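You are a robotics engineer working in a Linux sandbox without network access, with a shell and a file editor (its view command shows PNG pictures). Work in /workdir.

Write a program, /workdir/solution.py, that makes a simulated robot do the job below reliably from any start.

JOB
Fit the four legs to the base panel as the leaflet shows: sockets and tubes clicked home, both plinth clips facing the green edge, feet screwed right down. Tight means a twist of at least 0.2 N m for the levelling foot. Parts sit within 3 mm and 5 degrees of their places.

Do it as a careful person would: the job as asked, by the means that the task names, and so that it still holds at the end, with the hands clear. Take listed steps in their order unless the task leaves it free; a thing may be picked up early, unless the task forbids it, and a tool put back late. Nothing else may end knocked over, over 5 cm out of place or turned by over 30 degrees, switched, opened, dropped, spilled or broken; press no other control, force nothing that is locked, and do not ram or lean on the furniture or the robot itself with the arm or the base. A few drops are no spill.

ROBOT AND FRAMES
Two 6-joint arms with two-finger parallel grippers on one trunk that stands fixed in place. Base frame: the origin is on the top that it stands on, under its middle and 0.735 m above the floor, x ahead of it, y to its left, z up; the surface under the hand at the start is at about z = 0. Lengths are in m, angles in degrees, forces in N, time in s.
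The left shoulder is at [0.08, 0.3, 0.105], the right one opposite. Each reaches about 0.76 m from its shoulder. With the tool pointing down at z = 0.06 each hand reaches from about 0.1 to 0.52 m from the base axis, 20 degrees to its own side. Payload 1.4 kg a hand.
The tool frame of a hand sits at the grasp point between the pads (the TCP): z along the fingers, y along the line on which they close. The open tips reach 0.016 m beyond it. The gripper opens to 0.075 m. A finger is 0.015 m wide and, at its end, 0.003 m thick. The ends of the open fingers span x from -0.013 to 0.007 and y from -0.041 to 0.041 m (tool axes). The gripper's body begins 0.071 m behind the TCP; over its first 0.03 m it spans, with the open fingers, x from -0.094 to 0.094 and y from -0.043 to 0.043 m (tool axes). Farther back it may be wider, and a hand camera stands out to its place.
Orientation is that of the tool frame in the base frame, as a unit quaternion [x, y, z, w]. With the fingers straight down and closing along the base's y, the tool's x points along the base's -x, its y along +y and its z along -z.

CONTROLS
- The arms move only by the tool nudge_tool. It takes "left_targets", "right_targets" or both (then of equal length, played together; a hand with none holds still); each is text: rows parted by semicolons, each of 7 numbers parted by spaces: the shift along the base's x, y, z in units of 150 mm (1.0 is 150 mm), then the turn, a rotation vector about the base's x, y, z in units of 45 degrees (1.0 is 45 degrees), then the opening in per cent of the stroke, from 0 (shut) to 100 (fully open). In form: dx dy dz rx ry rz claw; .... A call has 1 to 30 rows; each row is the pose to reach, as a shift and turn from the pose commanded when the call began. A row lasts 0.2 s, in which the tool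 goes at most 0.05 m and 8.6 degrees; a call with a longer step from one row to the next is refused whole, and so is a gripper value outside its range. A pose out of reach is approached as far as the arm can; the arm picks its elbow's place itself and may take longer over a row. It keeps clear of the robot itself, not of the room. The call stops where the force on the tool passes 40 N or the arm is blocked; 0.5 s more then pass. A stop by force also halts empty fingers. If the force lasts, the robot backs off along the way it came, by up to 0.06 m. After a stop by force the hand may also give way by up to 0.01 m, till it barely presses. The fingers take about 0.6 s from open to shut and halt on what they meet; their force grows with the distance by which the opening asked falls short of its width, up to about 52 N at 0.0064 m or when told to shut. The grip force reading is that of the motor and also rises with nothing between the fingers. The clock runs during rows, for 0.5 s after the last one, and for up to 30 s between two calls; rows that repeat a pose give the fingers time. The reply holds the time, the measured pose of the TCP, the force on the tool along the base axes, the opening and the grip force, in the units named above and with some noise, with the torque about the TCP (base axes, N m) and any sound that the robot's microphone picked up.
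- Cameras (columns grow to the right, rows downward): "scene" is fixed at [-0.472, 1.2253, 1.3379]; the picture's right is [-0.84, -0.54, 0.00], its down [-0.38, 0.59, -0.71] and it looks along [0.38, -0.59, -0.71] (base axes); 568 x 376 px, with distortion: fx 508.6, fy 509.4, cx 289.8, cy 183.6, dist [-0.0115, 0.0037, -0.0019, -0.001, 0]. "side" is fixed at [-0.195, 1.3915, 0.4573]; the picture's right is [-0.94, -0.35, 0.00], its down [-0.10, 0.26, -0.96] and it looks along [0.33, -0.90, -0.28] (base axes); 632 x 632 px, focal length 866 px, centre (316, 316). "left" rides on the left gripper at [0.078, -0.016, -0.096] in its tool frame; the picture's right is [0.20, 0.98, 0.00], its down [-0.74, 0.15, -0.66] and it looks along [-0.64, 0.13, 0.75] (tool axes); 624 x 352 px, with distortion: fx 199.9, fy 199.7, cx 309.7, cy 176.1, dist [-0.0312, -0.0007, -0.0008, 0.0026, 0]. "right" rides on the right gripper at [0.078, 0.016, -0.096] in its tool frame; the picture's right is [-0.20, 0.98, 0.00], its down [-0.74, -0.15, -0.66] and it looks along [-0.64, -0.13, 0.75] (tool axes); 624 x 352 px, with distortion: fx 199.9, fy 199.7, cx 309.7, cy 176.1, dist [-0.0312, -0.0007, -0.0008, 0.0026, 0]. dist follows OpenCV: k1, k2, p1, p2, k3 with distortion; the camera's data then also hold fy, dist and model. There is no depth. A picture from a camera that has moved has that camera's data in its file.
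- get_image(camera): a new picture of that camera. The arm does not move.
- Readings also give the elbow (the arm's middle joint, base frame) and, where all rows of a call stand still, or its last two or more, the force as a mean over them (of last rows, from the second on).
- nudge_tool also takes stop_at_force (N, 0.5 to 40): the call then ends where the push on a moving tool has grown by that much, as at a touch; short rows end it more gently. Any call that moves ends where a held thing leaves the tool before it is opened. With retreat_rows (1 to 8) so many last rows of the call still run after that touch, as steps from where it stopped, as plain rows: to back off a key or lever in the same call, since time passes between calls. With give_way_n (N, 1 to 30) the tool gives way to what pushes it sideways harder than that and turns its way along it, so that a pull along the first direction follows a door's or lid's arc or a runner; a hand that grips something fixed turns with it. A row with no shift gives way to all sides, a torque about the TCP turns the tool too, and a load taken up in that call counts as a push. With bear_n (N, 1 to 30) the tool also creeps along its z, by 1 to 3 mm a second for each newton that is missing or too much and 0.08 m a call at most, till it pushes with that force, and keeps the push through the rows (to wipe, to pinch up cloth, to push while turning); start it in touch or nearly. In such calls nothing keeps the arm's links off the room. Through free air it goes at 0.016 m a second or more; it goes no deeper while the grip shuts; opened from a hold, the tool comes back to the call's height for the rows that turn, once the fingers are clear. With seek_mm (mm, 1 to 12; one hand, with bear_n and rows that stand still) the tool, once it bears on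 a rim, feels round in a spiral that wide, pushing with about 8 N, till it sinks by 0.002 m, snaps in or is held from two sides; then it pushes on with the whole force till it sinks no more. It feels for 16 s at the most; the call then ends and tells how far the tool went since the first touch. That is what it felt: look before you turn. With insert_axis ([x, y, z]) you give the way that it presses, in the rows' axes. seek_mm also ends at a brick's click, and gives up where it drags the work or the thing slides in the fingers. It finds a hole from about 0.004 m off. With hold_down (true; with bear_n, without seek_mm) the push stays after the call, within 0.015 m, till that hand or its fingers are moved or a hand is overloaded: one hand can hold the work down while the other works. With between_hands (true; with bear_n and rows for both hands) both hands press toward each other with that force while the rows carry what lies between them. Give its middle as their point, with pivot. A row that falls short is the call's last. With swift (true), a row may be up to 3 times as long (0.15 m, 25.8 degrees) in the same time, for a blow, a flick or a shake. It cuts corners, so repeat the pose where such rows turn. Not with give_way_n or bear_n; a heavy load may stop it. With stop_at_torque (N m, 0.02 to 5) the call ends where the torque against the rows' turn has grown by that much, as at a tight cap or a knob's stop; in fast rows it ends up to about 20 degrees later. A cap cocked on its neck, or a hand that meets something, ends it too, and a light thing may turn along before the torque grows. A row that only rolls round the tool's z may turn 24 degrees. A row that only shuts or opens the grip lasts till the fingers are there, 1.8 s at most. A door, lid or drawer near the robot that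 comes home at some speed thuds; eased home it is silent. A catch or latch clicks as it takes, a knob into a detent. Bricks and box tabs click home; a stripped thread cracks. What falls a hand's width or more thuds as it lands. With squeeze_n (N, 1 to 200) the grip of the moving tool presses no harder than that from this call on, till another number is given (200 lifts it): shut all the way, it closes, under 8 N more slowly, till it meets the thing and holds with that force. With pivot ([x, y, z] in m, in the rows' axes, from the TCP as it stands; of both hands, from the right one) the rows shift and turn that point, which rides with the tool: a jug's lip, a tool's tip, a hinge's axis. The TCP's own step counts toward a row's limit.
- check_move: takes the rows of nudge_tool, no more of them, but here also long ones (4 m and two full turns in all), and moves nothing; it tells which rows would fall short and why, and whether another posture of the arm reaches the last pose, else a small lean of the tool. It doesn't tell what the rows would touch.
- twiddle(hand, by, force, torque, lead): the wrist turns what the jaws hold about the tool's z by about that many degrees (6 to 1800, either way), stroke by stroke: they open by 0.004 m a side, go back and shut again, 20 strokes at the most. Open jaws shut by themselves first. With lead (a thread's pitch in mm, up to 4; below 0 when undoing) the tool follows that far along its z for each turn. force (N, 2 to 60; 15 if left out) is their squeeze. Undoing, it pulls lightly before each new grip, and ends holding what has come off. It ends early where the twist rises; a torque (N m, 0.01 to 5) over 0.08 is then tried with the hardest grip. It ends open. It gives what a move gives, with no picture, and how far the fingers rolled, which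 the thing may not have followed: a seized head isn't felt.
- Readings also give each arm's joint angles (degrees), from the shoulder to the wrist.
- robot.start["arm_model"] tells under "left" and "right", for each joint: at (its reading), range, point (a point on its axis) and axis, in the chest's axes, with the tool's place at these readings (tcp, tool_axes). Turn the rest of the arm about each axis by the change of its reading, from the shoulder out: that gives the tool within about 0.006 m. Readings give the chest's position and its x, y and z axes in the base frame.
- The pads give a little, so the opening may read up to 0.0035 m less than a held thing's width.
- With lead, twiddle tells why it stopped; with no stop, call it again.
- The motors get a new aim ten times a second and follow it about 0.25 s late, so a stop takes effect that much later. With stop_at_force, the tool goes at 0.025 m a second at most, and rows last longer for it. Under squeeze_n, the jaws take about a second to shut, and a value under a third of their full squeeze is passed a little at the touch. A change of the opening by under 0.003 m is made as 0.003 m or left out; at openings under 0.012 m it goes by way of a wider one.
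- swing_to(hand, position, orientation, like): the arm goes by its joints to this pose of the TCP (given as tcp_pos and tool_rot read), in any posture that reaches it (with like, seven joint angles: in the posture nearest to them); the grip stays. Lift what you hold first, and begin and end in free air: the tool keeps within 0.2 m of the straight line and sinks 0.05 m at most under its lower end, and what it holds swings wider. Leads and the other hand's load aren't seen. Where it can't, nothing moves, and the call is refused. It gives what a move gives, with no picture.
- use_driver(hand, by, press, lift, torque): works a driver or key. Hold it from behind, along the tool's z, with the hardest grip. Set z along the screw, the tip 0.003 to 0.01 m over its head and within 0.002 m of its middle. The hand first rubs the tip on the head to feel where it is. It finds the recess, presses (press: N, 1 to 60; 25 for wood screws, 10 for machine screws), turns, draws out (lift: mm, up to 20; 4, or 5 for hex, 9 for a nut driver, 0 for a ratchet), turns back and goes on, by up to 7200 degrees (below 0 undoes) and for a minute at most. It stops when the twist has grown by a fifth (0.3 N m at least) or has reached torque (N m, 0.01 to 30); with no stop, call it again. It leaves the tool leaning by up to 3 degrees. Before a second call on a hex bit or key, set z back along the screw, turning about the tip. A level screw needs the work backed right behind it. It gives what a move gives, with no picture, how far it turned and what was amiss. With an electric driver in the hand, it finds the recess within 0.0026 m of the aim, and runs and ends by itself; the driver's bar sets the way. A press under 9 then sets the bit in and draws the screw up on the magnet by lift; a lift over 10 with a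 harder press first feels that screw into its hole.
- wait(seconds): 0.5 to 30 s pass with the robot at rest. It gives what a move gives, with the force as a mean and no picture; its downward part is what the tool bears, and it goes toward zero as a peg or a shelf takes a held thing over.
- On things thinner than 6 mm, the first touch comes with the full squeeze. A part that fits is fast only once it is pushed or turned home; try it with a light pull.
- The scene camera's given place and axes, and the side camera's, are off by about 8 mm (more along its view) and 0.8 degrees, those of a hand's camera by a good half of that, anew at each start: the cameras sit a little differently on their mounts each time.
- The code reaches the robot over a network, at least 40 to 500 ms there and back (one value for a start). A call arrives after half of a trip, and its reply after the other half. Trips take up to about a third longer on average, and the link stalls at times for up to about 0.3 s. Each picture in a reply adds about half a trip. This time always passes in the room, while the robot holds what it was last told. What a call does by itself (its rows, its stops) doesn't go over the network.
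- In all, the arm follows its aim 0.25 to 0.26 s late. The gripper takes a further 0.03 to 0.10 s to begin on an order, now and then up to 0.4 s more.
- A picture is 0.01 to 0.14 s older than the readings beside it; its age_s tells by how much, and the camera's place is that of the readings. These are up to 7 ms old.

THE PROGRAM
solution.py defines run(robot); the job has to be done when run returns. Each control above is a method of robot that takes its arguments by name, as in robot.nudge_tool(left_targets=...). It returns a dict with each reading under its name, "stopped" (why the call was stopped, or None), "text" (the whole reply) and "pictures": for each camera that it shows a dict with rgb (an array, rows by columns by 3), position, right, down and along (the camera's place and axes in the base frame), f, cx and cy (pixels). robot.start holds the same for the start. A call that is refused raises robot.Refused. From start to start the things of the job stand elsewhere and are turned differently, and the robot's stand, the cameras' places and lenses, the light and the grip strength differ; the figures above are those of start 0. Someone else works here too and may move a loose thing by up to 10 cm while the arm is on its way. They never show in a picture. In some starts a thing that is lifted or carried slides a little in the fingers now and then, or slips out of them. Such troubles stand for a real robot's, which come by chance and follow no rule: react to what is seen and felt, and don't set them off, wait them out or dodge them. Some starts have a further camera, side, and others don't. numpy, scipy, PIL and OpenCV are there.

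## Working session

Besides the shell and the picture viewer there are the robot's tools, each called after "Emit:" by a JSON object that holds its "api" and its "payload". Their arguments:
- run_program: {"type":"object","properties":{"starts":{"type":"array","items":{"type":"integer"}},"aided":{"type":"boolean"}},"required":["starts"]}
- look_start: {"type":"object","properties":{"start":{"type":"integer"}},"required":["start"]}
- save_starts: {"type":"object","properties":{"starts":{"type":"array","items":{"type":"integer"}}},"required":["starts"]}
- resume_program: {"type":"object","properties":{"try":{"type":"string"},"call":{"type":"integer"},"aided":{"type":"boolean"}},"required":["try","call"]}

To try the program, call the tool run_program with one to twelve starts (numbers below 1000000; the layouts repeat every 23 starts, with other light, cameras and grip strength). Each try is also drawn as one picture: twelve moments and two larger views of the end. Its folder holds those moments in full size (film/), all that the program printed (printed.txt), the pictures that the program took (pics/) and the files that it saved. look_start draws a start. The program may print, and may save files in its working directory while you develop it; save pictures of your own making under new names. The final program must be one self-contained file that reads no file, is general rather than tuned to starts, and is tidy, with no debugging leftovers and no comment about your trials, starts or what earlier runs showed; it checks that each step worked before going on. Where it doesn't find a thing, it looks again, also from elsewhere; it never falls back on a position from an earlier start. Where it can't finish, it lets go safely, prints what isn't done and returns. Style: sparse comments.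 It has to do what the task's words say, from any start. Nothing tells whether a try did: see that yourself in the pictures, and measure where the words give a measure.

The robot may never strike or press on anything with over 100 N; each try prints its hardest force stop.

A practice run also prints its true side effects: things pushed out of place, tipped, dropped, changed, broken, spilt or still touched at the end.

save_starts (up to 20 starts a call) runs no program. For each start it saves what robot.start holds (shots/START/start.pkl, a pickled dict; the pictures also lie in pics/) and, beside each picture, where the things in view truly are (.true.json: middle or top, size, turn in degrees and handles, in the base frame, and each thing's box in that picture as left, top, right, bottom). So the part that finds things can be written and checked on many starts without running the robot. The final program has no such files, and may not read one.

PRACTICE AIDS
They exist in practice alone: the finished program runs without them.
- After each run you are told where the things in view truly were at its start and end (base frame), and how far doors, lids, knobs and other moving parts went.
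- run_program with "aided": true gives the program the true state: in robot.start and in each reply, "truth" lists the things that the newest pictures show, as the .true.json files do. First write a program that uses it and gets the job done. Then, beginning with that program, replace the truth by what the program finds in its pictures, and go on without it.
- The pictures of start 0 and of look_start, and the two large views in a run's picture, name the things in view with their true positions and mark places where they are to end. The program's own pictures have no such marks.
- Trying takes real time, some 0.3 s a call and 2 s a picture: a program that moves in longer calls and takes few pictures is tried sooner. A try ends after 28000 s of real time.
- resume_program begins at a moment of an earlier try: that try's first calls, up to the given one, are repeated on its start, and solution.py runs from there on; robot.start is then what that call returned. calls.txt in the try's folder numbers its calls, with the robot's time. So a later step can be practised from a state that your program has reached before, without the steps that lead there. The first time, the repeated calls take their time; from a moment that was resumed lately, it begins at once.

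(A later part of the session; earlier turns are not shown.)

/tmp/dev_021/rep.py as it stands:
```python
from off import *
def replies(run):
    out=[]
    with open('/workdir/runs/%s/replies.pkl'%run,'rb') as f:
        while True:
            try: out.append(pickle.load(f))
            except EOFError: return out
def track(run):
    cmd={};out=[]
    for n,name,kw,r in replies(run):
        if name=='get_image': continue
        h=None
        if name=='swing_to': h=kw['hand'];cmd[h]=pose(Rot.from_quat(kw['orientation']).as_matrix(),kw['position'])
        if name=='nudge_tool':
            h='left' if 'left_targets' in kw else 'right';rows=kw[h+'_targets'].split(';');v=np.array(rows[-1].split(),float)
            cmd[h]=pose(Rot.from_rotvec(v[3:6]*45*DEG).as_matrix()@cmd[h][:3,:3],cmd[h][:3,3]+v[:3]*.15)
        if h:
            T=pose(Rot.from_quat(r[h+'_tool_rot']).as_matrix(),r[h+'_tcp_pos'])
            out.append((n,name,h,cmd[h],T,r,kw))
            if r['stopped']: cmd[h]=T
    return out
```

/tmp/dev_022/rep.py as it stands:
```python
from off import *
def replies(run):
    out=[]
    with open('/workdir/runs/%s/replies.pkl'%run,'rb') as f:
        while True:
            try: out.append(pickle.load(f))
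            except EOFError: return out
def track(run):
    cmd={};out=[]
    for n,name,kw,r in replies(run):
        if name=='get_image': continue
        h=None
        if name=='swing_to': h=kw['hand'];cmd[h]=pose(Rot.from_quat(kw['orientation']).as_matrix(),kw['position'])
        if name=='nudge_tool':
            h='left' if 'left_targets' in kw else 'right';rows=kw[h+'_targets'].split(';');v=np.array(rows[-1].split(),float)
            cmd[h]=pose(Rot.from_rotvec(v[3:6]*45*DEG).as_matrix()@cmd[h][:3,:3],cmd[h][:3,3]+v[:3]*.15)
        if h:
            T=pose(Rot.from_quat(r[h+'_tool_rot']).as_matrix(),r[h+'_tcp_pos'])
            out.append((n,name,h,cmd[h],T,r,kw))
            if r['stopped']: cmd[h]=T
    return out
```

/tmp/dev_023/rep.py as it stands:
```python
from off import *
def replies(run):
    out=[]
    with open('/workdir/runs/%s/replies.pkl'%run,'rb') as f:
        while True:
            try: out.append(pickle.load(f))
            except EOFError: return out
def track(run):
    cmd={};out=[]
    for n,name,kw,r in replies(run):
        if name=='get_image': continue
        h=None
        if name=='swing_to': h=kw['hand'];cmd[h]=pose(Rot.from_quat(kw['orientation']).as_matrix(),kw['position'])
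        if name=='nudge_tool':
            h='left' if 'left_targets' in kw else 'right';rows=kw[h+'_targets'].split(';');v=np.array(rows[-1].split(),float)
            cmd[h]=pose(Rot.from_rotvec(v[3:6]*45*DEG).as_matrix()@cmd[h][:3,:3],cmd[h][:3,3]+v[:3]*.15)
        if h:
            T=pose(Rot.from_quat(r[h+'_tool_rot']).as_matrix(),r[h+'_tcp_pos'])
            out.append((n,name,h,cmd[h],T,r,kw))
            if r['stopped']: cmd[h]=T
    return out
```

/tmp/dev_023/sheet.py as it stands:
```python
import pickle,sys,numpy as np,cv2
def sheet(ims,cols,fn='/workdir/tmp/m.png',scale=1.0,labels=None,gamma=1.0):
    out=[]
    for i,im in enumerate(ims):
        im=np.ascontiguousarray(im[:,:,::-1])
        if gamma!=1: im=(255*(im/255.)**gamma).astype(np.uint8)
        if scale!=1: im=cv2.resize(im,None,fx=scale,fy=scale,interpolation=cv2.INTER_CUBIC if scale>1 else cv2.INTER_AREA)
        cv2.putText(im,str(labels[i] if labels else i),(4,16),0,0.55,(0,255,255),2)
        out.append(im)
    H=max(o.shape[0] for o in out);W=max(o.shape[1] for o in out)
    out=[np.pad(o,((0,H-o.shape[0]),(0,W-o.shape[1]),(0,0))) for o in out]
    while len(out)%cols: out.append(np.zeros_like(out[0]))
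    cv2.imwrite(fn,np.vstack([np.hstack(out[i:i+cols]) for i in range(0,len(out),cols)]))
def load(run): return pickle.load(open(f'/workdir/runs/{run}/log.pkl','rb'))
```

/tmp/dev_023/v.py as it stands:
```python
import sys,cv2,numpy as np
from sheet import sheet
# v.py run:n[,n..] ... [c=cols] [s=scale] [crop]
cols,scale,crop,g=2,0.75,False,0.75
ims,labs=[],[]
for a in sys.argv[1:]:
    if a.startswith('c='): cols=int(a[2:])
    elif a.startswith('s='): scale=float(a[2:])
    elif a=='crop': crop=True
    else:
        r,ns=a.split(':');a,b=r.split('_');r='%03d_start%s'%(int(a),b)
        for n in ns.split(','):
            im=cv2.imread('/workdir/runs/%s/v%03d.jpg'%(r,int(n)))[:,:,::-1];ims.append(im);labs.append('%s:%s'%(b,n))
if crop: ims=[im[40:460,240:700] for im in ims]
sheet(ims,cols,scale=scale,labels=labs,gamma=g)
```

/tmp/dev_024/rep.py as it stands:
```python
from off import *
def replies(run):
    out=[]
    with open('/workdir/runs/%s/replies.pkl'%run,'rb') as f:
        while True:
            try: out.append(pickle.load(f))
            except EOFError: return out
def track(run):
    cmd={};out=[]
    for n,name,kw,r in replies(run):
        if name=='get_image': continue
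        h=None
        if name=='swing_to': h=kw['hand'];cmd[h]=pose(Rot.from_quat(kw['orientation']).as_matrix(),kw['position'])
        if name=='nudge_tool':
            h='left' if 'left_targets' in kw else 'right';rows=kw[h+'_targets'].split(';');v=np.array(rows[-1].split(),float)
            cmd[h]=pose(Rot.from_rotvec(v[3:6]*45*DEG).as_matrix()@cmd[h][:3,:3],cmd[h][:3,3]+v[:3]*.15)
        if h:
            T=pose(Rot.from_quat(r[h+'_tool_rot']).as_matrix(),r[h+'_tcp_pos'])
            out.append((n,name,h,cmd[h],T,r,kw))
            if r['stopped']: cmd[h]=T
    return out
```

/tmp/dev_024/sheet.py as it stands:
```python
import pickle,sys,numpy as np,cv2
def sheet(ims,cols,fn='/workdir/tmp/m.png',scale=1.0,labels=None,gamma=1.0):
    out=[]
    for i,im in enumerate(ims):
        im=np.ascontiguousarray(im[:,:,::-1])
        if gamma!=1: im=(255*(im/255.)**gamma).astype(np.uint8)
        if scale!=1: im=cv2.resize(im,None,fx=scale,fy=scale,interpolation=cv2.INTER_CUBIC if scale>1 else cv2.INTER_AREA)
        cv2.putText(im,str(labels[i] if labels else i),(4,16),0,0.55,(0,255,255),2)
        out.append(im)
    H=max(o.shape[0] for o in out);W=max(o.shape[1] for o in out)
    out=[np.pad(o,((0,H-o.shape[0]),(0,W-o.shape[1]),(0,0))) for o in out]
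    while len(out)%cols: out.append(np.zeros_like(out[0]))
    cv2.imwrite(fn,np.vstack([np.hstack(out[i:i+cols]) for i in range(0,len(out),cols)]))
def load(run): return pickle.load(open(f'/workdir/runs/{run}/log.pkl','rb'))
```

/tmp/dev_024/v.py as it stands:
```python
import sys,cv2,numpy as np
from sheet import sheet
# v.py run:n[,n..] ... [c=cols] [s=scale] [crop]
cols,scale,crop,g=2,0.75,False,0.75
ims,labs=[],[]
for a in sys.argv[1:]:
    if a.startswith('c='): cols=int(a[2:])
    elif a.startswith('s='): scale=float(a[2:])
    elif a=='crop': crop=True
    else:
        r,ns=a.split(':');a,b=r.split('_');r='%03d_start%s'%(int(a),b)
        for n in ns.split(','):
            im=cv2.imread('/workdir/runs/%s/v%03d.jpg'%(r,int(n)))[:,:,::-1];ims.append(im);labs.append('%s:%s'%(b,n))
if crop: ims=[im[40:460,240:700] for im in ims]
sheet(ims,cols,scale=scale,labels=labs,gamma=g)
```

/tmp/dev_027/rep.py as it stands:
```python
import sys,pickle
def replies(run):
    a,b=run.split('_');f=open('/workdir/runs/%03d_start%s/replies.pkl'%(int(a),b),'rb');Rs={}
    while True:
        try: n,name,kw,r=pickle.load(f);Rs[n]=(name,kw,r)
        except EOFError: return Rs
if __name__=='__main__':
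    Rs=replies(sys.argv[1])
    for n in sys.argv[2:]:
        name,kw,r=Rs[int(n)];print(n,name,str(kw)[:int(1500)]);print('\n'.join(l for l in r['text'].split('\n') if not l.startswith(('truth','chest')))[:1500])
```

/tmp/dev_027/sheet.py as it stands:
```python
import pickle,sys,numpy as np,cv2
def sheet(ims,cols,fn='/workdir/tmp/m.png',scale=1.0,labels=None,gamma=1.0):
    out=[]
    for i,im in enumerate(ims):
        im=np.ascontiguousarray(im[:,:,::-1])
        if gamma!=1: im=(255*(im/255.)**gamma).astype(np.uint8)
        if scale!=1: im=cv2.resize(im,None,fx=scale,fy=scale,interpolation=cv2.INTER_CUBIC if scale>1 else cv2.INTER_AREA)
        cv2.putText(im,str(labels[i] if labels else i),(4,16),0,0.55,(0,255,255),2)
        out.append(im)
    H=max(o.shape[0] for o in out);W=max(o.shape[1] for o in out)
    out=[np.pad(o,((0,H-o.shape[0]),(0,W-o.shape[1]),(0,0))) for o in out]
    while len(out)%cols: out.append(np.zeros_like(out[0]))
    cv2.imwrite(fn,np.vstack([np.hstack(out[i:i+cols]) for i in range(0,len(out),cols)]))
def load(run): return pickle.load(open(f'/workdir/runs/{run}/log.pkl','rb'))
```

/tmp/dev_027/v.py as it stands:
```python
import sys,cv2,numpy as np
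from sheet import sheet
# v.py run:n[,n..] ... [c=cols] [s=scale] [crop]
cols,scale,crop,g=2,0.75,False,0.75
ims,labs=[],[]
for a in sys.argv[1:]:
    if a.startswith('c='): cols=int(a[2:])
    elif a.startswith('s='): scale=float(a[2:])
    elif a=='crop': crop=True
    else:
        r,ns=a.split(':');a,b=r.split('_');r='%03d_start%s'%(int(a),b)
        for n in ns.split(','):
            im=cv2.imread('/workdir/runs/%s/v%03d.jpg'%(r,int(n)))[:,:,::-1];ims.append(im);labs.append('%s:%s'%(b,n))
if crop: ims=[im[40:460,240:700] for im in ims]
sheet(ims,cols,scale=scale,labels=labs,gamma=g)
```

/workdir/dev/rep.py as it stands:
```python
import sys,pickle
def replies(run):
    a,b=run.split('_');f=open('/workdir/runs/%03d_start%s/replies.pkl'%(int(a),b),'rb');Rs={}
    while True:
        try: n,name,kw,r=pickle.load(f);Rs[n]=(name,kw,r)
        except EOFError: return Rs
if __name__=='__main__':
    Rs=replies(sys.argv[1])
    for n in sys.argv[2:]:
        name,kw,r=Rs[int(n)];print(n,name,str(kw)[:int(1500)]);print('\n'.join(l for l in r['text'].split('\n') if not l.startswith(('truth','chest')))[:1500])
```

```bash
cd /workdir/runs; f=027_start108/notes.txt; awk '{n=substr($2,2)+0} n>=375 && n<=440' $f | grep -v "align\|fits\|truth\|travel" | cut -c1-190
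```

```text
581 #377 in hand 0.0329 [1.2 1.0 2.4 6.0 4.7 -6.9] True
589 #384 in hand 0.0329 [1.3 1.0 2.4 6.0 4.8 -6.9] True
589 #384 hover [0.8 -0.4 32.5 0.0 -0.0]
592 #386 sunk [2.1 1.2 25.6 -1.2 -0.5] [-2.0 -0.3 1.1]
594 #387 tried [2.2 5.1 24.5 -0.5 -1.8] [2.0 2.4 5.2]
598 #391 in hand 0.0329 [1.3 1.0 2.4 6.0 4.9 -6.9] True
603 #396 in hand 0.0329 [1.4 1.0 2.4 6.0 4.9 -6.9] True
607 #400 in hand 0.0329 [1.4 1.0 2.4 5.9 5.0 -6.9] True
611 #403 hover [-1.9 -0.6 32.8 0.4 0.0]
614 #405 sunk [-0.3 -0.3 25.9 -0.9 -0.4] [-1.5 -0.5 1.2]
616 #406 tried [-2.2 4.3 24.6 0.0 -2.0] [1.8 1.8 4.6]
616 #406 TROUBLE the tube does not go in
620 #409 deliver 3 2.58
624 #413 in hand 0.0329 [1.4 1.0 2.5 5.9 5.1 -6.9] True
627 #416 in hand 0.0329 [1.5 1.0 2.5 5.9 5.1 -6.9] True
630 #419 in hand 0.0329 [1.5 1.0 2.6 5.8 5.2 -6.9] True
633 #422 in hand 0.0329 [1.5 1.0 2.6 5.8 5.2 -6.9] True
633 #422 hover [-0.5 -0.2 30.9 -0.3 0.6]
636 #424 sunk [0.2 0.4 25.3 -1.2 0.3] [-1.9 -0.3 1.7]
638 #425 tried [-2.4 4.7 24.7 0.1 -1.7] [1.1 1.6 4.8]
641 #428 in hand 0.0329 [1.6 1.0 2.7 5.8 5.3 -6.9] True
646 #433 in hand 0.0329 [1.6 1.1 2.6 5.8 5.3 -6.9] True
646 #433 hover [-1.2 -0.9 33.0 1.7 0.6]
650 #435 sunk [-0.3 -0.2 25.7 0.6 0.3] [-1.0 -0.2 0.8]
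651 #436 tried [-1.5 4.3 24.1 0.5 -1.6] [1.1 1.7 4.7]
655 #440 in hand 0.0329 [1.6 1.1 2.7 5.7 5.4 -6.9] True
```

```bash
cd /workdir/runs; f=027_start108/notes.txt; awk '{n=substr($2,2)+0} n>=285 && n<=800' $f | grep "hover\|sunk\|tried\|TROUBLE\|reach\|deliver\|put down\|push\|left\|checkpoint\|said" | grep -v "travel\|fits" | awk '{printf "%s\n",$0}' | cut -c1-110 | sed -n 1,125p
```

```text
460 #286 push 3 [-0.3 -0.9 -1.2 0.3 0.7] [-0.0 -0.2 2.0] 0.0292
462 #287 push 12 [1.5 -0.2 -3.0 -0.1 0.6] [0.3 -0.8 10.5] 0.0292
464 #288 push 17 [2.6 -0.7 -4.1 -0.4 0.8] [-0.9 0.3 13.9] 0.0292
466 #289 said ['heard: snap']
466 #289 push 22 [4.0 -0.5 -5.7 -0.7 0.8] [-2.5 -0.2 19.8] 0.0292
474 #295 left True [-0.376 -0.137 0.254 -0.123 0.241] -149.9
474 #295 checkpoint 
474 #295 reach left tube [0.233 -0.194 0.018] tilt -45
496 #309 deliver 3 2.631
517 #323 hover [-1.3 -0.3 32.9 1.2 -0.2]
520 #325 sunk [0.3 0.7 26.0 -0.1 -0.6] [-2.6 -0.4 1.6]
522 #326 tried [0.4 0.9 26.0 0.3 -0.7] [-2.9 -0.8 1.5]
539 #342 hover [-1.3 0.2 32.4 0.9 -0.8]
542 #344 sunk [0.4 0.4 26.4 -0.3 -1.1] [-0.73 0.08 0.19]
544 #345 tried [-1.0 2.2 25.0 0.1 -1.7] [1.6 2.5 5.2]
557 #357 hover [-0.1 -1.2 33.5 1.2 -0.6]
560 #359 sunk [0.8 -1.4 26.1 0.0 -0.9] [-1.7 -0.3 1.4]
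561 #360 tried [0.6 1.1 25.0 -0.4 -1.7] [1.6 2.6 5.1]
572 #370 hover [-1.2 1.6 33.0 1.0 -0.5]
575 #372 sunk [0.2 2.3 25.6 -0.3 -0.9] [-2.4 -0.6 0.5]
577 #373 tried [-1.7 3.9 24.4 0.3 -1.6] [2.0 2.1 4.6]
589 #384 hover [0.8 -0.4 32.5 0.0 -0.0]
592 #386 sunk [2.1 1.2 25.6 -1.2 -0.5] [-2.0 -0.3 1.1]
594 #387 tried [2.2 5.1 24.5 -0.5 -1.8] [2.0 2.4 5.2]
611 #403 hover [-1.9 -0.6 32.8 0.4 0.0]
614 #405 sunk [-0.3 -0.3 25.9 -0.9 -0.4] [-1.5 -0.5 1.2]
616 #406 tried [-2.2 4.3 24.6 0.0 -2.0] [1.8 1.8 4.6]
616 #406 TROUBLE the tube does not go in
620 #409 deliver 3 2.58
633 #422 hover [-0.5 -0.2 30.9 -0.3 0.6]
636 #424 sunk [0.2 0.4 25.3 -1.2 0.3] [-1.9 -0.3 1.7]
638 #425 tried [-2.4 4.7 24.7 0.1 -1.7] [1.1 1.6 4.8]
646 #433 hover [-1.2 -0.9 33.0 1.7 0.6]
650 #435 sunk [-0.3 -0.2 25.7 0.6 0.3] [-1.0 -0.2 0.8]
651 #436 tried [-1.5 4.3 24.1 0.5 -1.6] [1.1 1.7 4.7]
659 #444 hover [0.2 -2.0 33.0 0.6 0.4]
663 #446 sunk [0.7 -2.2 25.4 -0.5 0.1] [-0.99 -0.21 0.73]
664 #447 tried [-0.1 3.9 24.6 0.2 -2.0] [1.4 1.8 4.4]
684 #465 hover [-0.8 1.0 32.8 0.6 -0.0]
687 #467 sunk [0.4 1.4 24.8 -0.8 -0.4] [-1.7 -1.1 0.6]
688 #468 tried [-2.4 4.4 24.1 0.6 -1.7] [1.0 2.0 4.5]
703 #482 hover [0.2 0.5 33.6 1.8 0.3]
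706 #484 sunk [0.8 -0.1 25.7 0.7 0.0] [-1.3 -0.2 0.2]
708 #485 tried [-0.4 4.3 24.2 0.3 -1.8] [1.6 1.6 4.7]
720 #497 hover [-2.6 -0.6 32.7 0.9 0.1]
724 #499 sunk [-2.0 -0.5 25.5 -0.2 -0.2] [-1.4 -0.5 0.7]
725 #500 tried [-4.0 3.3 25.2 0.8 -1.7] [0.8 1.8 4.6]
725 #500 TROUBLE the tube does not go in
729 #503 deliver 3 2.576
729 #503 put down 0.669 [0.17 -0.07 0.054] [0.0 0.0 1.0]
746 #514 reach left tube [0.243 0.508 0.017] tilt -45
767 #528 deliver 3 2.613
783 #539 hover [-0.8 0.0 31.3 0.6 1.0]
787 #541 sunk [0.3 0.8 25.1 -0.4 0.6] [-1.0 0.2 1.8]
788 #542 tried [-1.2 2.3 25.2 0.2 -1.0] [0.6 1.9 4.8]
798 #552 hover [-1.0 -0.8 32.4 1.4 -0.0]
802 #554 sunk [0.1 0.7 25.5 0.3 -0.3] [-0.82 -0.56 0.12]
803 #555 tried [-1.3 3.4 24.3 0.3 -1.4] [0.9 2.6 5.2]
814 #566 hover [-0.3 -1.6 32.5 0.0 -0.0]
818 #568 sunk [0.7 -1.2 25.1 -1.1 -0.4] [-1.7 -0.4 1.1]
819 #569 tried [-1.0 2.0 24.6 0.2 -1.8] [1.2 2.6 4.9]
826 #576 hover [-1.1 1.6 33.4 0.7 -0.2]
830 #578 sunk [-1.0 1.5 25.1 -0.3 -0.5] [-1.0 -0.1 1.1]
831 #579 tried [-1.5 3.3 24.0 0.4 -1.1] [1.0 2.2 4.6]
840 #587 hover [1.1 0.4 33.2 0.7 -0.1]
843 #589 sunk [1.9 0.5 25.3 -0.4 -0.3] [-1.5 0.1 1.1]
845 #590 tried [1.1 3.0 24.6 -0.2 -1.9] [1.5 2.5 5.3]
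852 #597 hover [-1.8 -0.7 33.0 0.8 -0.1]
855 #599 sunk [-0.6 0.0 25.3 -0.5 -0.6] [-2.0 -0.3 0.7]
856 #600 tried [-2.9 2.4 24.4 0.3 -1.6] [0.9 2.2 4.9]
856 #600 TROUBLE the tube does not go in
861 #603 deliver 3 2.588
876 #618 hover [-0.6 -0.4 31.2 1.7 -0.1]
880 #620 sunk [0.0 -0.0 25.2 0.8 -0.4] [-0.3 0.1 1.6]
881 #621 tried [-1.2 2.7 24.3 0.4 -1.7] [0.5 2.5 5.2]
902 #640 hover [-0.9 -0.5 33.3 1.8 0.0]
905 #642 sunk [0.1 -0.3 25.1 0.7 -0.3] [-1.7 -0.4 0.5]
907 #643 tried [-2.8 3.1 24.4 0.8 -1.7] [1.2 2.2 4.9]
915 #651 hover [-0.2 -1.6 34.0 0.7 -0.0]
919 #653 sunk [0.5 -1.6 25.1 -0.5 -0.4] [-1.5 -0.5 0.6]
920 #654 tried [-1.3 2.1 24.5 0.4 -1.8] [1.2 2.8 4.6]
928 #662 hover [-0.8 1.2 33.9 0.7 0.2]
932 #664 sunk [0.1 1.0 24.6 -0.6 -0.2] [-1.3 -0.4 0.9]
933 #665 tried [-0.8 4.1 24.1 0.1 -1.4] [0.6 2.8 5.2]
941 #673 hover [1.1 -0.2 33.4 -0.1 -0.0]
945 #675 sunk [2.4 0.9 24.9 -1.6 -0.5] [-2.6 -0.6 0.4]
946 #676 tried [0.7 3.1 24.3 -0.2 -1.6] [1.0 2.4 5.0]
954 #683 hover [-2.3 -0.9 32.4 0.5 -0.2]
957 #685 sunk [-2.1 -0.5 25.5 -0.4 -0.6] [-2.3 -0.5 0.7]
958 #686 tried [-3.7 2.2 24.8 0.7 -1.5] [1.2 2.5 4.9]
958 #686 TROUBLE the tube does not go in
963 #689 deliver 3 2.573
963 #689 put down 0.5888 [0.35 0.47 0.054] [0.0 0.0 1.0]
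979 #701 reach left tube [0.344 0.477 0.053] tilt 15
999 #714 deliver 3 0.4125
1037 #746 hover [-0.3 -0.2 32.1 -0.4 0.4]
1040 #748 sunk [0.4 0.2 25.5 -1.4 0.5] [-0.79 0.1 -0.34]
1041 #749 tried [0.4 -1.1 6.6 -1.5 0.6] [3.5 -0.7 0.9]
1043 #750 push 3 [0.4 -1.2 -0.4 -0.9 0.5] [2.0 -0.6 4.9] 0.0289
1045 #751 push 12 [1.4 -0.8 -1.8 -0.7 0.5] [0.6 -0.2 11.8] 0.0289
1046 #752 push 17 [1.6 -0.8 -2.5 -0.8 0.5] [0.9 -0.5 16.9] 0.0289
1048 #753 push 22 [2.2 -0.7 -3.2 -0.7 0.5] [0.3 0.0 21.3] 0.0289
1050 #754 push 27 [4.0 -1.1 -5.2 -1.1 0.5] [-1.0 -0.0 24.3] 0.0289
1051 #755 said ['heard: snap']
1051 #755 push 32 [5.2 -0.8 -9.8 -1.7 0.5] [1.4 -0.1 28.3] 0.0289
1058 #760 left True [-0.339 -0.021 -0.115 0.621 -0.083] 170.2
1058 #760 checkpoint 
1058 #760 reach left tube [0.412 0.564 0.017] tilt 70
1078 #774 deliver 0 2.274
1097 #789 hover [-0.4 0.9 32.5 -0.5 -1.0]
1101 #791 sunk [-0.6 -0.7 25.7 -0.9 0.4] [-0.38 0.33 0.56]
1102 #792 tried [-1.3 0.2 17.5 -0.3 -0.3] [-0.26 -0.24 0.49]
1104 #793 push 3 [-0.9 0.0 2.0 -0.4 -0.2] [-0.0 0.0 3.1] 0.0329
1106 #794 push 12 [0.865 0.627 -0.233 -0.837 -0.019] [0.3 -0.1 11.8] 0.0329
1108 #795 push 17 [1.8 0.1 -2.0 -1.0 0.3] [-0.7 0.2 18.1] 0.0329
1110 #796 push 22 [2.9 -2.5 -6.3 -1.4 1.0] [0.7 -0.2 19.2] 0.0329
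1112 #797 push 27 [3.6 -2.5 -7.4 -1.6 1.2] [0.7 0.2 24.0] 0.0329
```

```bash
cd /workdir/runs; f=027_start108/notes.txt; awk '{n=substr($2,2)+0} n>=309 && n<=446' $f | grep "fits" | cut -c1-150 | head -30;  awk '{n=substr($2,2)+0} n>=714 && n<=746' $f | grep "fits" | cut -c1-150; cd ../dev; python3 rep.py 27_108 323 | head -30
```

```text
496 #309 fits v073 f58/0.88/1.2 t106/0.67/3.9
507 #313 fits v074 p134/1.00/1.1 s12/1.00/0.2! s38/1.00/0.2 s61/0.90/2.0 s55/0.96/0.4 t44/0.91/2.4
510 #316 fits v075 p126/0.99/3.0 s14/1.00/0.4! s30/1.00/0.5 s64/0.88/1.2 s55/0.98/0.3 t42/0.93/1.2
513 #319 fits v076 p127/0.99/1.5 s19/1.00/0.5 s32/1.00/0.2 s64/0.91/1.1 s55/0.98/0.3 t41/0.98/0.7
517 #323 fits v077 p126/0.99/1.5 s19/1.00/0.6 s32/1.00/0.4 s64/0.88/0.5 s55/1.00/0.3 t42/1.00/0.6
524 #329 fits v078 p126/1.00/2.2 s15/1.00/0.2! s30/1.00/0.5 s63/0.94/0.5 s55/0.98/0.4 t42/1.00/0.5
531 #335 fits v079 p119/1.00/2.0 s19/1.00/0.4 s31/1.00/0.7 s64/0.91/0.5 s55/0.98/0.2 t41/1.00/0.5
539 #342 fits v080 p122/1.00/2.2 s19/1.00/0.6 s31/1.00/0.5 s64/0.94/0.3 s55/0.98/0.2 t41/1.00/0.4
547 #348 fits v081 p121/1.00/2.1 s16/1.00/0.6 s28/1.00/0.5 s63/0.92/0.3 s55/0.98/0.2 t41/1.00/0.4
552 #353 fits v082 p116/1.00/2.1 s17/1.00/0.6 s27/1.00/0.4 s64/0.89/0.6 s55/0.98/0.3 t41/1.00/0.4
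555 #356 fits v083 p116/1.00/2.1 s17/1.00/0.8 s27/1.00/0.3 s64/0.89/0.5 s55/0.98/0.5 t41/1.00/0.4
564 #363 fits v084 p120/1.00/1.7 s17/1.00/0.1 s28/1.00/0.7 s63/0.92/0.3 s55/0.98/0.4 t41/1.00/0.4
572 #370 fits v085 p117/1.00/1.4 s19/1.00/0.2 s28/1.00/0.2 s63/0.94/0.4 s55/0.98/0.3 t41/1.00/0.3
581 #377 fits v086 p117/1.00/1.8 s16/1.00/0.1 s28/1.00/0.6 s63/0.92/0.2 s55/0.98/0.2 t43/0.95/0.3
589 #384 fits v087 p112/1.00/1.7 s16/0.94/0.2 s25/1.00/0.4 s63/0.89/0.6 s55/0.98/0.2 t41/0.98/0.2
598 #391 fits v088 p117/1.00/2.6 s16/1.00/0.7 s26/1.00/0.7 s62/0.90/0.7 s54/0.98/0.8 t41/0.98/0.2
603 #396 fits v089 p110/1.00/2.5 s18/0.94/0.4 s25/1.00/0.9 s63/0.92/0.7 s50/1.00/0.7 t41/0.98/0.2
607 #400 fits v090 p110/1.00/2.3 s18/0.94/0.3 s25/1.00/1.2 s63/0.95/0.3 s49/0.98/0.6 t41/1.00/0.2
624 #413 fits v091 p136/1.00/1.4 s15/0.93/0.4! s38/1.00/0.8 s61/0.87/0.7 s54/0.96/0.2 t42/0.95/0.2
627 #416 fits v092 p129/0.99/1.3 s17/0.94/0.2 s34/1.00/0.7 s63/0.92/0.8 s55/0.98/0.2 t41/0.98/0.1
630 #419 fits v093 p126/0.99/0.8 s16/0.94/0.2 s28/1.00/0.2 s64/0.91/0.7 s57/1.00/0.5 t39/1.00/0.2
633 #422 fits v094 p127/0.99/1.3 s16/0.94/0.7 s29/1.00/0.4 s63/0.92/0.1 s55/1.00/0.3 t40/1.00/0.1
641 #428 fits v095 p127/0.99/0.8 s15/0.93/0.1! s31/1.00/0.6 s64/0.92/0.2 s55/0.98/0.2 t40/0.97/0.2
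646 #433 fits v096 p123/0.99/0.8 s17/0.94/0.4 s28/1.00/0.1 s64/0.94/1.0 s57/0.98/0.1 t41/1.00/0.2
655 #440 fits v097 p125/0.99/0.8 s13/0.62/0.5! s29/1.00/0.3 s64/0.95/0.4 s55/1.00/0.3 t41/0.95/0.2
659 #444 fits v098 p124/1.00/1.2 s14/0.29/0.9! s28/1.00/0.2 s64/0.94/0.5 s55/1.00/0.4 t40/0.97/0.1
999 #714 fits v149 p25/1.00/1.4! c144/0.79/1.2 t28/1.00/0.3 t120/0.99/0.6
1004 #717 fits v150 p74/1.00/1.8 s47/1.00/1.4 t53/0.91/1.7 s45/0.98/0.7 c142/0.73/1.0 t22/0.95/0.7 t80/0.88/0.5
1008 #721 fits v151 p77/1.00/2.9 s53/1.00/2.0 t53/0.89/1.4 s51/0.96/0.6 c141/0.74/0.7 t17/0.82/1.1 t66/0.95/0.2
1013 #726 fits v152 p76/1.00/1.8 s53/1.00/1.7 t53/0.91/1.1 s51/0.98/0.7 c141/0.73/0.6 t16/0.81/0.9 t69/0.97/0.3
1029 #740 fits v153 p74/1.00/0.8 s53/1.00/1.9 t54/0.87/1.0 s47/0.96/0.6 c140/0.76/0.7 t16/0.88/1.2 t77/0.86/0.4
323 get_image {'camera': 'left'}
taken
```

```bash
cd /workdir/dev; python3 v.py 27_108:73,77,93,153 c=2 s=1; cp ../tmp/m.png ../tmp/m1.png; python3 - <<'E'
import cv2,numpy as np
from sheet import sheet
ims=[cv2.imread('/workdir/runs/027_start108/v%03d.jpg'%n)[:,:,::-1][100:400,330:630] for n in (74,77,93,153)]
sheet(ims,2,scale=2.5,gamma=0.55)
E
```

```text
(no output)
```

View /workdir/tmp/m1.png

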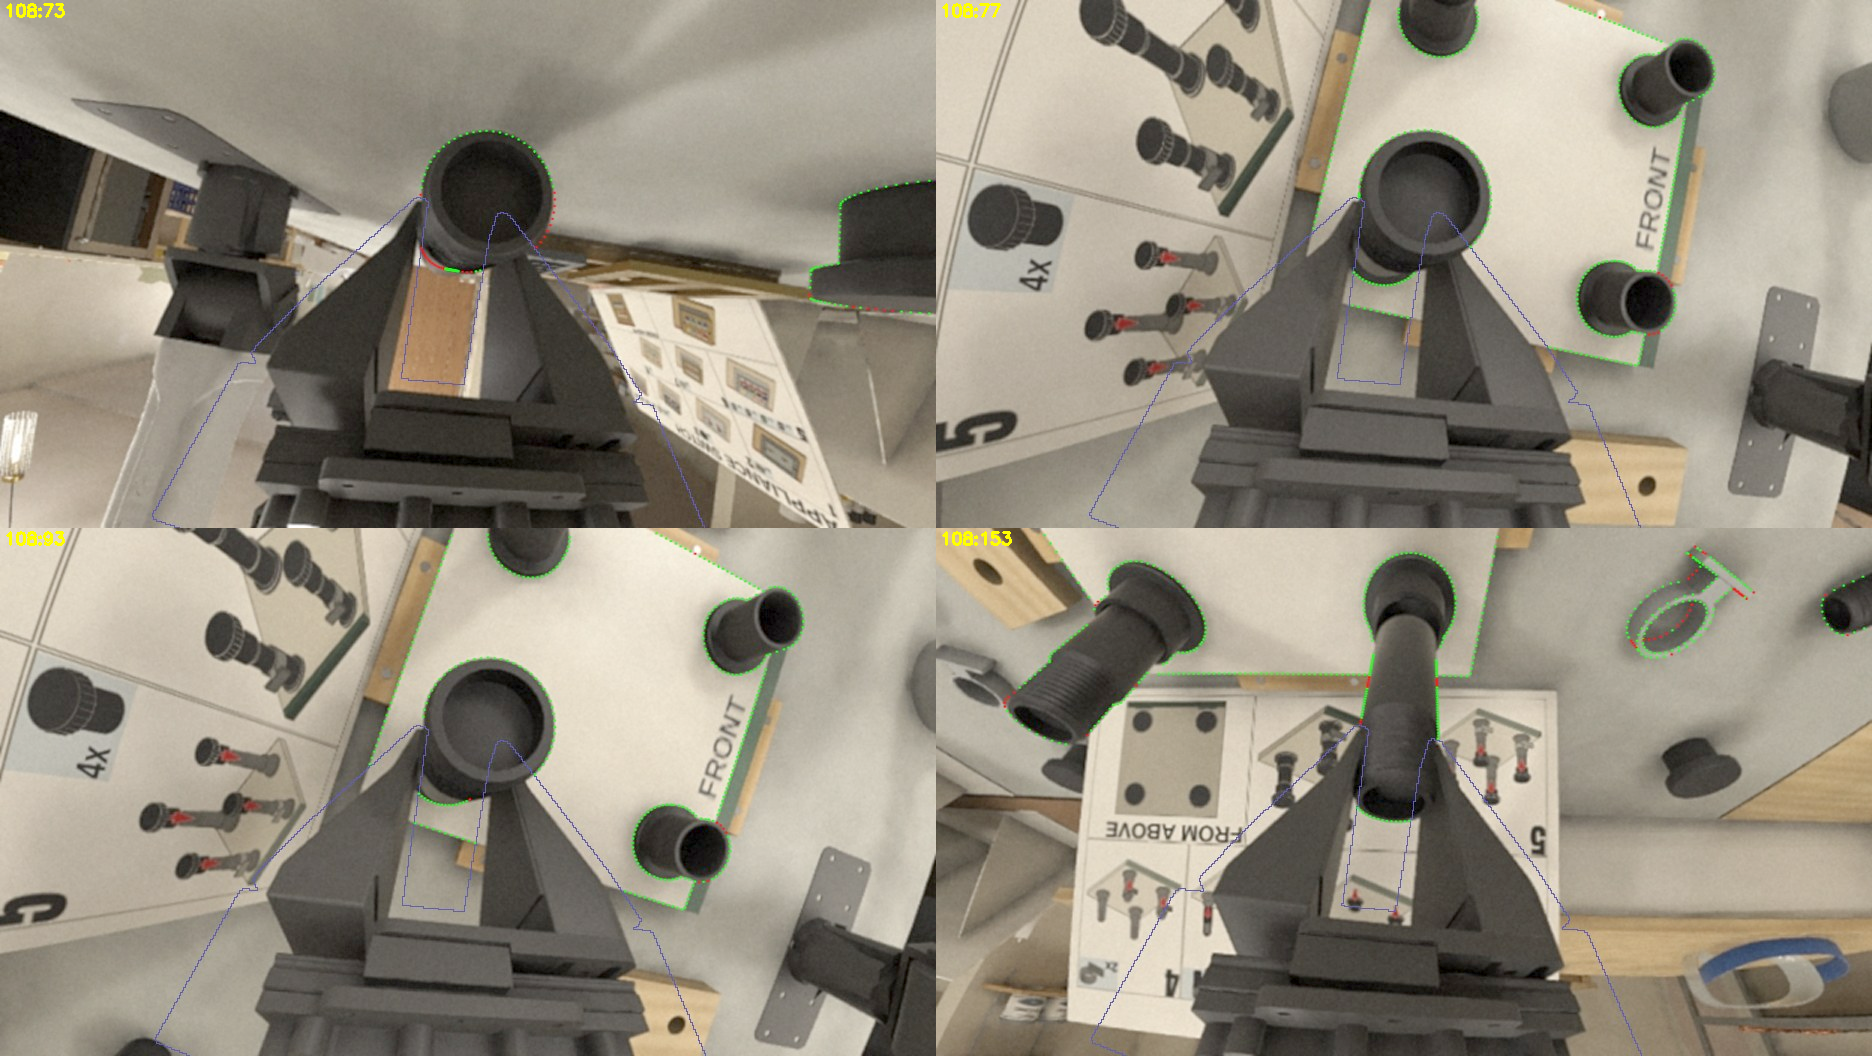

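```bash
cd /workdir/dev; cat > t67.py <<'E'
import glob,re,collections,numpy as np
S=collections.defaultdict(list)
for f in sorted(glob.glob('/workdir/runs/02[2-7]_*/notes.txt')):
    cur=None
    def flush():
        if cur and cur['n']: S[cur['k']].append((cur['n'],cur['ok'],cur['run'],cur['call'],cur['pitch']))
    for l in open(f):
        w=l.split()
        if len(w)<3: continue
        if w[2]=='reach':
            flush();cur=dict(k=(w[4],int(w[-1])),n=0,ok=False,run=f.split('/')[3].replace('_start','_'),call=w[1],pitch=None)
        if cur:
            if w[2]=='hover': cur['n']+=1
            if w[2]=='in': cur['pitch']=float(l.split('[')[1].split(']')[0].split()[4])
            if w[2] in('push','left','clip'): cur['ok']=True
    flush()
for k in sorted(S):
    v=S[k];n=np.array([x[0] for x in v])
    print(k,len(v),'mean tries %.1f'%n.mean(),'fail',sum(not x[1] for x in v),[(x[0],x[2],x[3],x[4]) for x in v if x[0]>3])
for k in (('tube',-45),('tube',-55)): print(k,[(x[0],x[4]) for x in S[k]])
E
python3 t67.py
```

```text
('clip', -20) 1 mean tries 10.0 fail 0 [(10, '024_59', '#461', -6.4)]
('clip', 15) 48 mean tries 2.0 fail 0 []
('clip', 30) 30 mean tries 1.9 fail 0 []
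('clip', 45) 8 mean tries 2.0 fail 0 []
('foot', -30) 7 mean tries 2.6 fail 1 [(12, '023_13', '#1342', -10.7)]
('foot', 20) 37 mean tries 1.0 fail 0 []
('foot', 30) 88 mean tries 1.2 fail 2 [(6, '023_1', '#1038', 0.712), (12, '023_13', '#1925', 17.2)]
('foot', 40) 31 mean tries 1.7 fail 2 [(12, '023_17', '#2003', 5.6), (12, '023_17', '#2593', 5.9)]
('foot', 50) 16 mean tries 1.2 fail 0 [(5, '023_17', '#3184', 0.6)]
('foot', 57) 1 mean tries 1.0 fail 0 []
('socket', -45) 2 mean tries 1.0 fail 0 []
('socket', -30) 2 mean tries 1.0 fail 0 []
('socket', -15) 3 mean tries 1.3 fail 0 []
('socket', 0) 20 mean tries 1.1 fail 0 []
('socket', 10) 114 mean tries 1.1 fail 1 []
('socket', 20) 41 mean tries 3.2 fail 7 [(7, '023_21', '#61', 5.0), (12, '023_22', '#983', 0.3), (12, '023_22', '#1269', -1.5), (12, '023_22', '#1485', -0.3), (12, '023_22', '#1665', 0.4), (12, '023_22', '#2188', 2.5), (12, '023_22', '#2769', 0.2), (12, '023_22', '#3170', 3.8)]
('socket', 30) 16 mean tries 4.2 fail 5 [(7, '023_22', '#62', 7.0), (12, '023_22', '#397', 0.3), (12, '023_22', '#1866', 0.1), (12, '023_22', '#3355', 0.4), (12, '023_22', '#3526', 0.2)]
('socket', 45) 2 mean tries 1.0 fail 0 []
('tube', -70) 7 mean tries 1.9 fail 0 [(7, '023_17', '#826', 1.5)]
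('tube', -55) 22 mean tries 2.7 fail 3 [(12, '023_2', '#826', 9.5), (12, '023_7', '#392', 4.9), (12, '027_102', '#415', 0.2)]
('tube', -45) 77 mean tries 1.5 fail 2 [(4, '024_62', '#300', 1.9), (4, '027_101', '#435', 3.4), (5, '027_104', '#285', 2.3), (12, '027_108', '#295', 5.3), (12, '027_108', '#514', 5.3)]
('tube', 15) 6 mean tries 1.0 fail 0 []
('tube', 30) 6 mean tries 4.0 fail 1 [(12, '027_122', '#316', 0.9)]
('tube', 60) 34 mean tries 1.2 fail 0 []
('tube', 70) 42 mean tries 1.5 fail 2 [(4, '023_13', '#403', 8.6), (7, '023_17', '#373', 1.3), (7, '023_2', '#450', 1.7)]
('tube', -45) [(1, -0.1), (1, 0.6), (1, 0.558), (1, -0.24), (1, 0.2), (1, 0.1), (1, 0.5), (1, -0.6), (1, -0.5), (1, -0.8), (1, 0.452), (1, 0.1), (1, 1.9), (1, -0.1), (1, 0.3), (1, 1.9), (1, 1.4), (2, 1.6), (1, 0.72), (1, 1.2), (1, 2.3), (1, 0.3), (1, 1.2), (1, 0.0), (2, 2.6), (2, 2.0), (2, 2.9), (1, 0.5), (1, 1.7), (2, 2.8), (1, 2.3), (1, 0.2), (1, 0.4), (1, 0.5), (1, -0.2), (2, 0.6), (1, 1.7), (1, 0.651), (1, 0.9), (1, -0.58), (1, 0.0), (1, -0.4), (1, -0.2), (1, 0.8), (1, 0.1), (4, 1.9), (1, 2.4), (1, 0.8), (1, 0.2), (1, -0.0), (1, -0.0), (1, -0.441), (1, 0.7), (1, 1.4), (1, -0.2), (1, -0.8), (4, 3.4), (1, 1.2), (2, 2.2), (1, 1.5), (1, 0.875), (1, 0.9), (1, 0.2), (5, 2.3), (1, -0.4), (1, 0.329), (1, 0.691), (1, 1.2), (1, 0.7), (1, 0.7), (1, 1.4), (1, -0.0), (12, 5.3), (12, 5.3), (1, -0.2), (1, 1.3), (1, 0.169)]
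('tube', -55) [(1, 0.3), (1, 0.4), (1, 0.3), (1, 0.4), (3, 0.4), (1, 0.1), (3, -0.5), (1, 0.3), (1, -6.0), (12, 9.5), (12, 4.9), (1, 1.4), (1, 0.0), (1, 0.36), (1, 0.9), (12, 0.2), (1, 1.4), (1, 0.5), (1, -0.1), (2, 0.4), (1, -0.0), (1, 2.4)]
```

```bash
cd /workdir/runs; show(){ awk -v a=$2 -v b=$3 '{n=substr($2,2)+0} n>=a && n<=b' $1/notes.txt | grep "hover\|sunk\|tried\|TROUBLE\|reach\|deliver\|put down\|push\|left\|checkpoint\|said\|gripped" | grep -v "travel\|fits" | cut -c1-100; }; show 027_start122 290 470 | head -44; echo; show 027_start102 410 520 | head -24; awk '{n=substr($2,2)+0} n>=316 && n<=380' 027_start122/notes.txt | grep "fits\|in hand" | cut -c1-140;  awk '{n=substr($2,2)+0} n>=415 && n<=460' 027_start102/notes.txt | grep "fits\|in hand" | cut -c1-140
```

```text
530 #291 deliver 2 4.054
552 #304 hover [-0.7 -1.0 34.4 0.9 -0.9]
556 #306 sunk [-0.1 -0.4 26.8 0.3 -1.7] [-1.8 -2.4 0.7]
558 #307 tried [-1.4 2.1 16.8 0.4 -1.5] [1.6 2.4 0.5]
560 #308 push 3 [-0.6 1.5 1.3 0.3 -0.8] [0.5 2.4 4.5] 0.0296
563 #309 push 12 [1.4 1.8 -1.4 -0.2 -0.9] [0.8 -0.2 9.7] 0.0296
565 #310 said ['heard: snap']
565 #310 push 17 [2.1 1.7 -2.9 -0.4 -0.7] [-1.0 1.3 17.0] 0.0294
575 #316 left True [0.067 0.19 -0.003 0.086 -0.319] -30.15
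575 #316 checkpoint 
575 #316 reach left tube [0.217 0.375 0.053] tilt 30
604 #329 gripped 0.0294 [-1.2 -1.1 0.4 -0.9 -0.2 -1.7]
607 #332 deliver 3 0.458
634 #351 hover [-1.1 0.4 33.1 1.1 0.6]
637 #353 sunk [-0.4 0.2 26.7 0.3 0.9] [-1.2 0.3 0.6]
639 #354 tried [-0.8 -0.1 26.4 0.7 0.6] [1.2 -1.2 6.3]
667 #375 hover [-0.3 0.6 32.7 0.9 0.7]
671 #377 sunk [0.2 0.4 26.6 0.1 1.0] [-2.5 1.2 0.8]
672 #378 tried [-0.3 0.5 26.3 0.7 0.7] [0.8 -1.6 6.4]
682 #386 hover [-1.9 -0.4 33.7 0.4 0.5]
686 #388 sunk [-0.6 -1.2 25.8 -0.7 1.0] [-2.9 1.8 0.2]
688 #389 tried [-1.3 -1.2 26.0 0.7 0.4] [0.8 -1.4 6.2]
699 #398 hover [0.7 1.0 33.6 0.3 0.0]
703 #400 sunk [1.7 0.9 25.9 -0.7 0.5] [-2.0 1.4 1.1]
705 #401 tried [1.5 0.8 26.6 0.7 0.0] [0.5 -1.4 6.8]
721 #414 hover [0.3 -1.2 33.1 0.3 0.5]
725 #416 sunk [1.0 -1.6 26.1 -0.6 0.9] [-2.1 1.3 1.1]
727 #417 tried [0.7 -1.1 26.6 0.7 0.3] [0.6 -1.7 6.8]
742 #429 hover [-1.6 1.8 34.6 0.3 -0.1]
746 #431 sunk [-0.8 1.7 26.4 -0.7 0.3] [-2.3 1.7 2.0]
747 #432 tried [-1.6 0.9 26.5 0.8 -0.0] [0.4 -1.6 6.9]
747 #432 TROUBLE the tube does not go in
752 #435 deliver 3 0.4106
765 #446 hover [-1.0 0.6 34.0 0.3 0.2]
770 #448 sunk [0.2 -0.4 26.2 -0.7 0.6] [-0.5 0.1 3.1]
771 #449 tried [-0.6 -0.6 26.2 0.8 0.1] [0.7 -1.2 6.1]
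781 #457 hover [-1.3 0.5 34.6 1.1 -0.2]
785 #459 sunk [0.4 -0.4 26.0 -0.1 0.4] [-1.1 0.7 1.4]
787 #460 tried [-0.3 -0.7 25.8 0.7 0.3] [0.7 -1.4 6.8]
795 #467 hover [-2.3 -0.7 33.3 0.3 0.4]
800 #469 sunk [-0.3 -1.9 25.4 -0.9 1.0] [-2.2 0.9 0.3]
801 #470 tried [-0.8 -1.6 25.9 0.6 0.4] [0.6 -0.9 7.3]

681 #415 left True [0.019 -0.072 0.002 0.089 0.265] -0.4952
681 #415 checkpoint 
681 #415 reach left tube [0.395 0.512 0.017] tilt -55
716 #427 gripped 0.0329 [-0.396 -0.619 -0.289 0.35 -0.367 -0.291]
720 #430 deliver 1 2.126
739 #445 hover [-1.5 -0.9 31.8 1.7 1.7]
743 #447 sunk [0.5 0.9 25.8 -0.7 -0.3] [-0.1 -0.2 1.2]
745 #448 tried [-3.2 4.3 23.9 1.1 -1.7] [1.1 -0.2 2.2]
753 #456 hover [-2.1 -1.5 33.0 1.3 1.3]
757 #458 sunk [-0.3 1.0 26.3 -1.4 -1.2] [-0.7 -0.9 1.1]
758 #459 tried [-3.0 2.4 25.2 1.2 -1.0] [-0.2 1.5 4.4]
764 #465 hover [-1.1 -2.9 33.0 1.5 1.3]
768 #467 sunk [0.6 -1.0 26.5 -1.1 -0.7] [-0.7 -0.2 1.3]
770 #468 tried [-2.2 2.9 25.9 1.1 -1.7] [-0.7 1.8 4.2]
777 #475 hover [-2.9 -0.2 34.6 1.9 0.9]
780 #477 sunk [-0.5 1.9 26.3 -1.2 -1.5] [-1.3 -0.2 1.4]
782 #478 tried [-4.3 3.3 25.3 1.2 -1.5] [-1.2 2.5 4.3]
789 #485 hover [-0.7 -0.2 33.2 2.0 1.6]
793 #487 sunk [1.6 2.2 25.8 -1.0 -0.8] [-1.0 -0.4 1.6]
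795 #488 tried [-0.7 5.4 25.6 0.8 -1.8] [-0.3 1.6 4.4]
807 #500 hover [-2.6 -1.7 32.6 1.8 1.4]
811 #502 sunk [-0.7 -0.0 26.3 -0.7 -0.5] [-0.8 -0.4 1.5]
813 #503 tried [-4.2 2.9 25.3 1.2 -1.5] [-1.0 1.8 4.3]
813 #503 TROUBLE the tube does not go in
575 #316 fits v083 p29/1.00/2.1! s30/1.00/1.8 f52/1.00/1.4 f53/0.96/0.8 t66/0.59/2.8! t31/0.90/0.9
594 #323 fits v084 f85/0.95/1.4 f39/0.85/1.3 t62/0.92/2.7 c121/0.70/1.8 t120/0.97/1.9
599 #327 fits v085 f110/0.83/1.9 f34/0.79/2.0 t62/0.92/1.0 c112/0.75/1.4 t148/0.95/1.6
607 #332 fits v086 f90/0.83/0.9 f28/0.79/1.9 t66/0.91/1.5 c119/0.76/0.9 t114/0.97/1.1
607 #332 in hand 0.0294 [0.7 -0.1 -0.6 0.5 0.2 1.3] True
613 #335 fits v087 p40/1.00/1.1 s38/1.00/1.2 f70/0.99/1.1 t97/0.79/1.5
613 #335 in hand 0.0294 [0.8 -0.1 -0.6 0.7 -0.2 1.7] True
616 #338 fits v088 p48/1.00/2.1 s58/1.00/1.4 f74/0.99/0.7 t78/0.87/0.8
616 #338 in hand 0.0294 [1.0 -0.1 -0.8 1.3 -0.5 2.8] True
625 #345 fits v089 p45/1.00/1.4 s56/1.00/1.1 f73/0.99/0.5 t85/0.86/0.8
625 #345 in hand 0.0294 [1.0 -0.1 -0.7 2.0 -0.7 4.0] True
630 #349 fits v090 p44/1.00/0.5 s53/1.00/1.0 f73/0.99/0.5 t84/0.90/0.6
630 #349 in hand 0.0294 [1.1 -0.1 -0.8 2.2 -0.9 4.4] True
644 #358 fits v091 p48/1.00/1.5 s60/1.00/1.0 f73/0.99/0.7 t83/0.87/0.9
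644 #358 in hand 0.0294 [1.3 -0.1 -0.9 3.2 -1.3 6.2] True
652 #364 fits v092 p44/0.98/0.8 s50/1.00/1.1 f72/0.97/0.3 t89/0.82/0.7
652 #364 in hand 0.0294 [1.6 -0.1 -1.0 3.8 -1.5 7.2] True
661 #371 fits v093 p47/1.00/1.6 s62/1.00/0.6 f73/0.97/0.6 t83/0.83/0.4
661 #371 in hand 0.0294 [1.8 -0.2 -1.1 3.6 -1.7 6.9] True
681 #415 fits v092 p137/1.00/0.9 s42/1.00/1.2 s61/1.00/0.3 s28/1.00/0.3 t15/1.00/0.1! s41/1.00/0.1 c144/0.76/0.9 t27/1.00/0.8
708 #421 fits v093 f33/0.73/1.5 f83/0.98/1.0 t147/0.88/1.5
713 #425 fits v094 c15/0.47/0.8! f65/1.00/1.9 t173/0.86/1.8
720 #430 fits v095 f95/0.89/2.3 t108/0.61/4.0
720 #430 in hand 0.0329 [0.2 -0.0 2.5 0.9 3.5 -0.8] True
727 #434 fits v096 p128/1.00/2.0 s19/0.84/0.6 t28/0.86/0.5 t31/1.00/1.8 s47/1.00/0.6 s45/1.00/0.3 c146/0.73/1.4 t60/0.83/0.8
727 #434 in hand 0.0329 [0.3 -0.2 2.7 -1.1 3.7 0.5] True
731 #438 fits v097 p124/1.00/1.3 s22/0.95/0.3 t19/0.84/0.5 t30/0.90/1.1 s47/1.00/0.6 s47/1.00/0.5 c146/0.75/0.6 t54/0.83/0.6
731 #438 in hand 0.0329 [0.3 -0.2 2.9 -1.4 3.8 0.7] True
739 #445 fits v098 p130/1.00/1.8 s21/1.00/0.3 t27/0.85/0.6 t25/0.84/0.4 s48/1.00/0.6 s48/1.00/0.3 c146/0.69/0.6 t54/0.87/0.5
739 #445 in hand 0.0329 [0.3 -0.2 3.1 -1.5 4.0 0.8] True
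749 #452 fits v099 p133/1.00/1.8 s21/1.00/0.2 t24/0.88/0.7 t35/0.91/0.7 s46/1.00/0.4 s47/1.00/0.2 c146/0.70/0.4 t53/0.85/0.5
749 #452 in hand 0.0329 [0.4 -0.2 3.2 -1.5 4.2 0.8] True
753 #456 fits v100 p135/1.00/1.8 s20/1.00/0.2 t24/0.83/0.4 t27/0.89/0.6 s47/1.00/0.5 s47/1.00/0.5 c146/0.72/0.5 t53/0.83/0.5
753 #456 in hand 0.0329 [0.5 -0.2 3.3 -1.6 4.4 0.8] True
```

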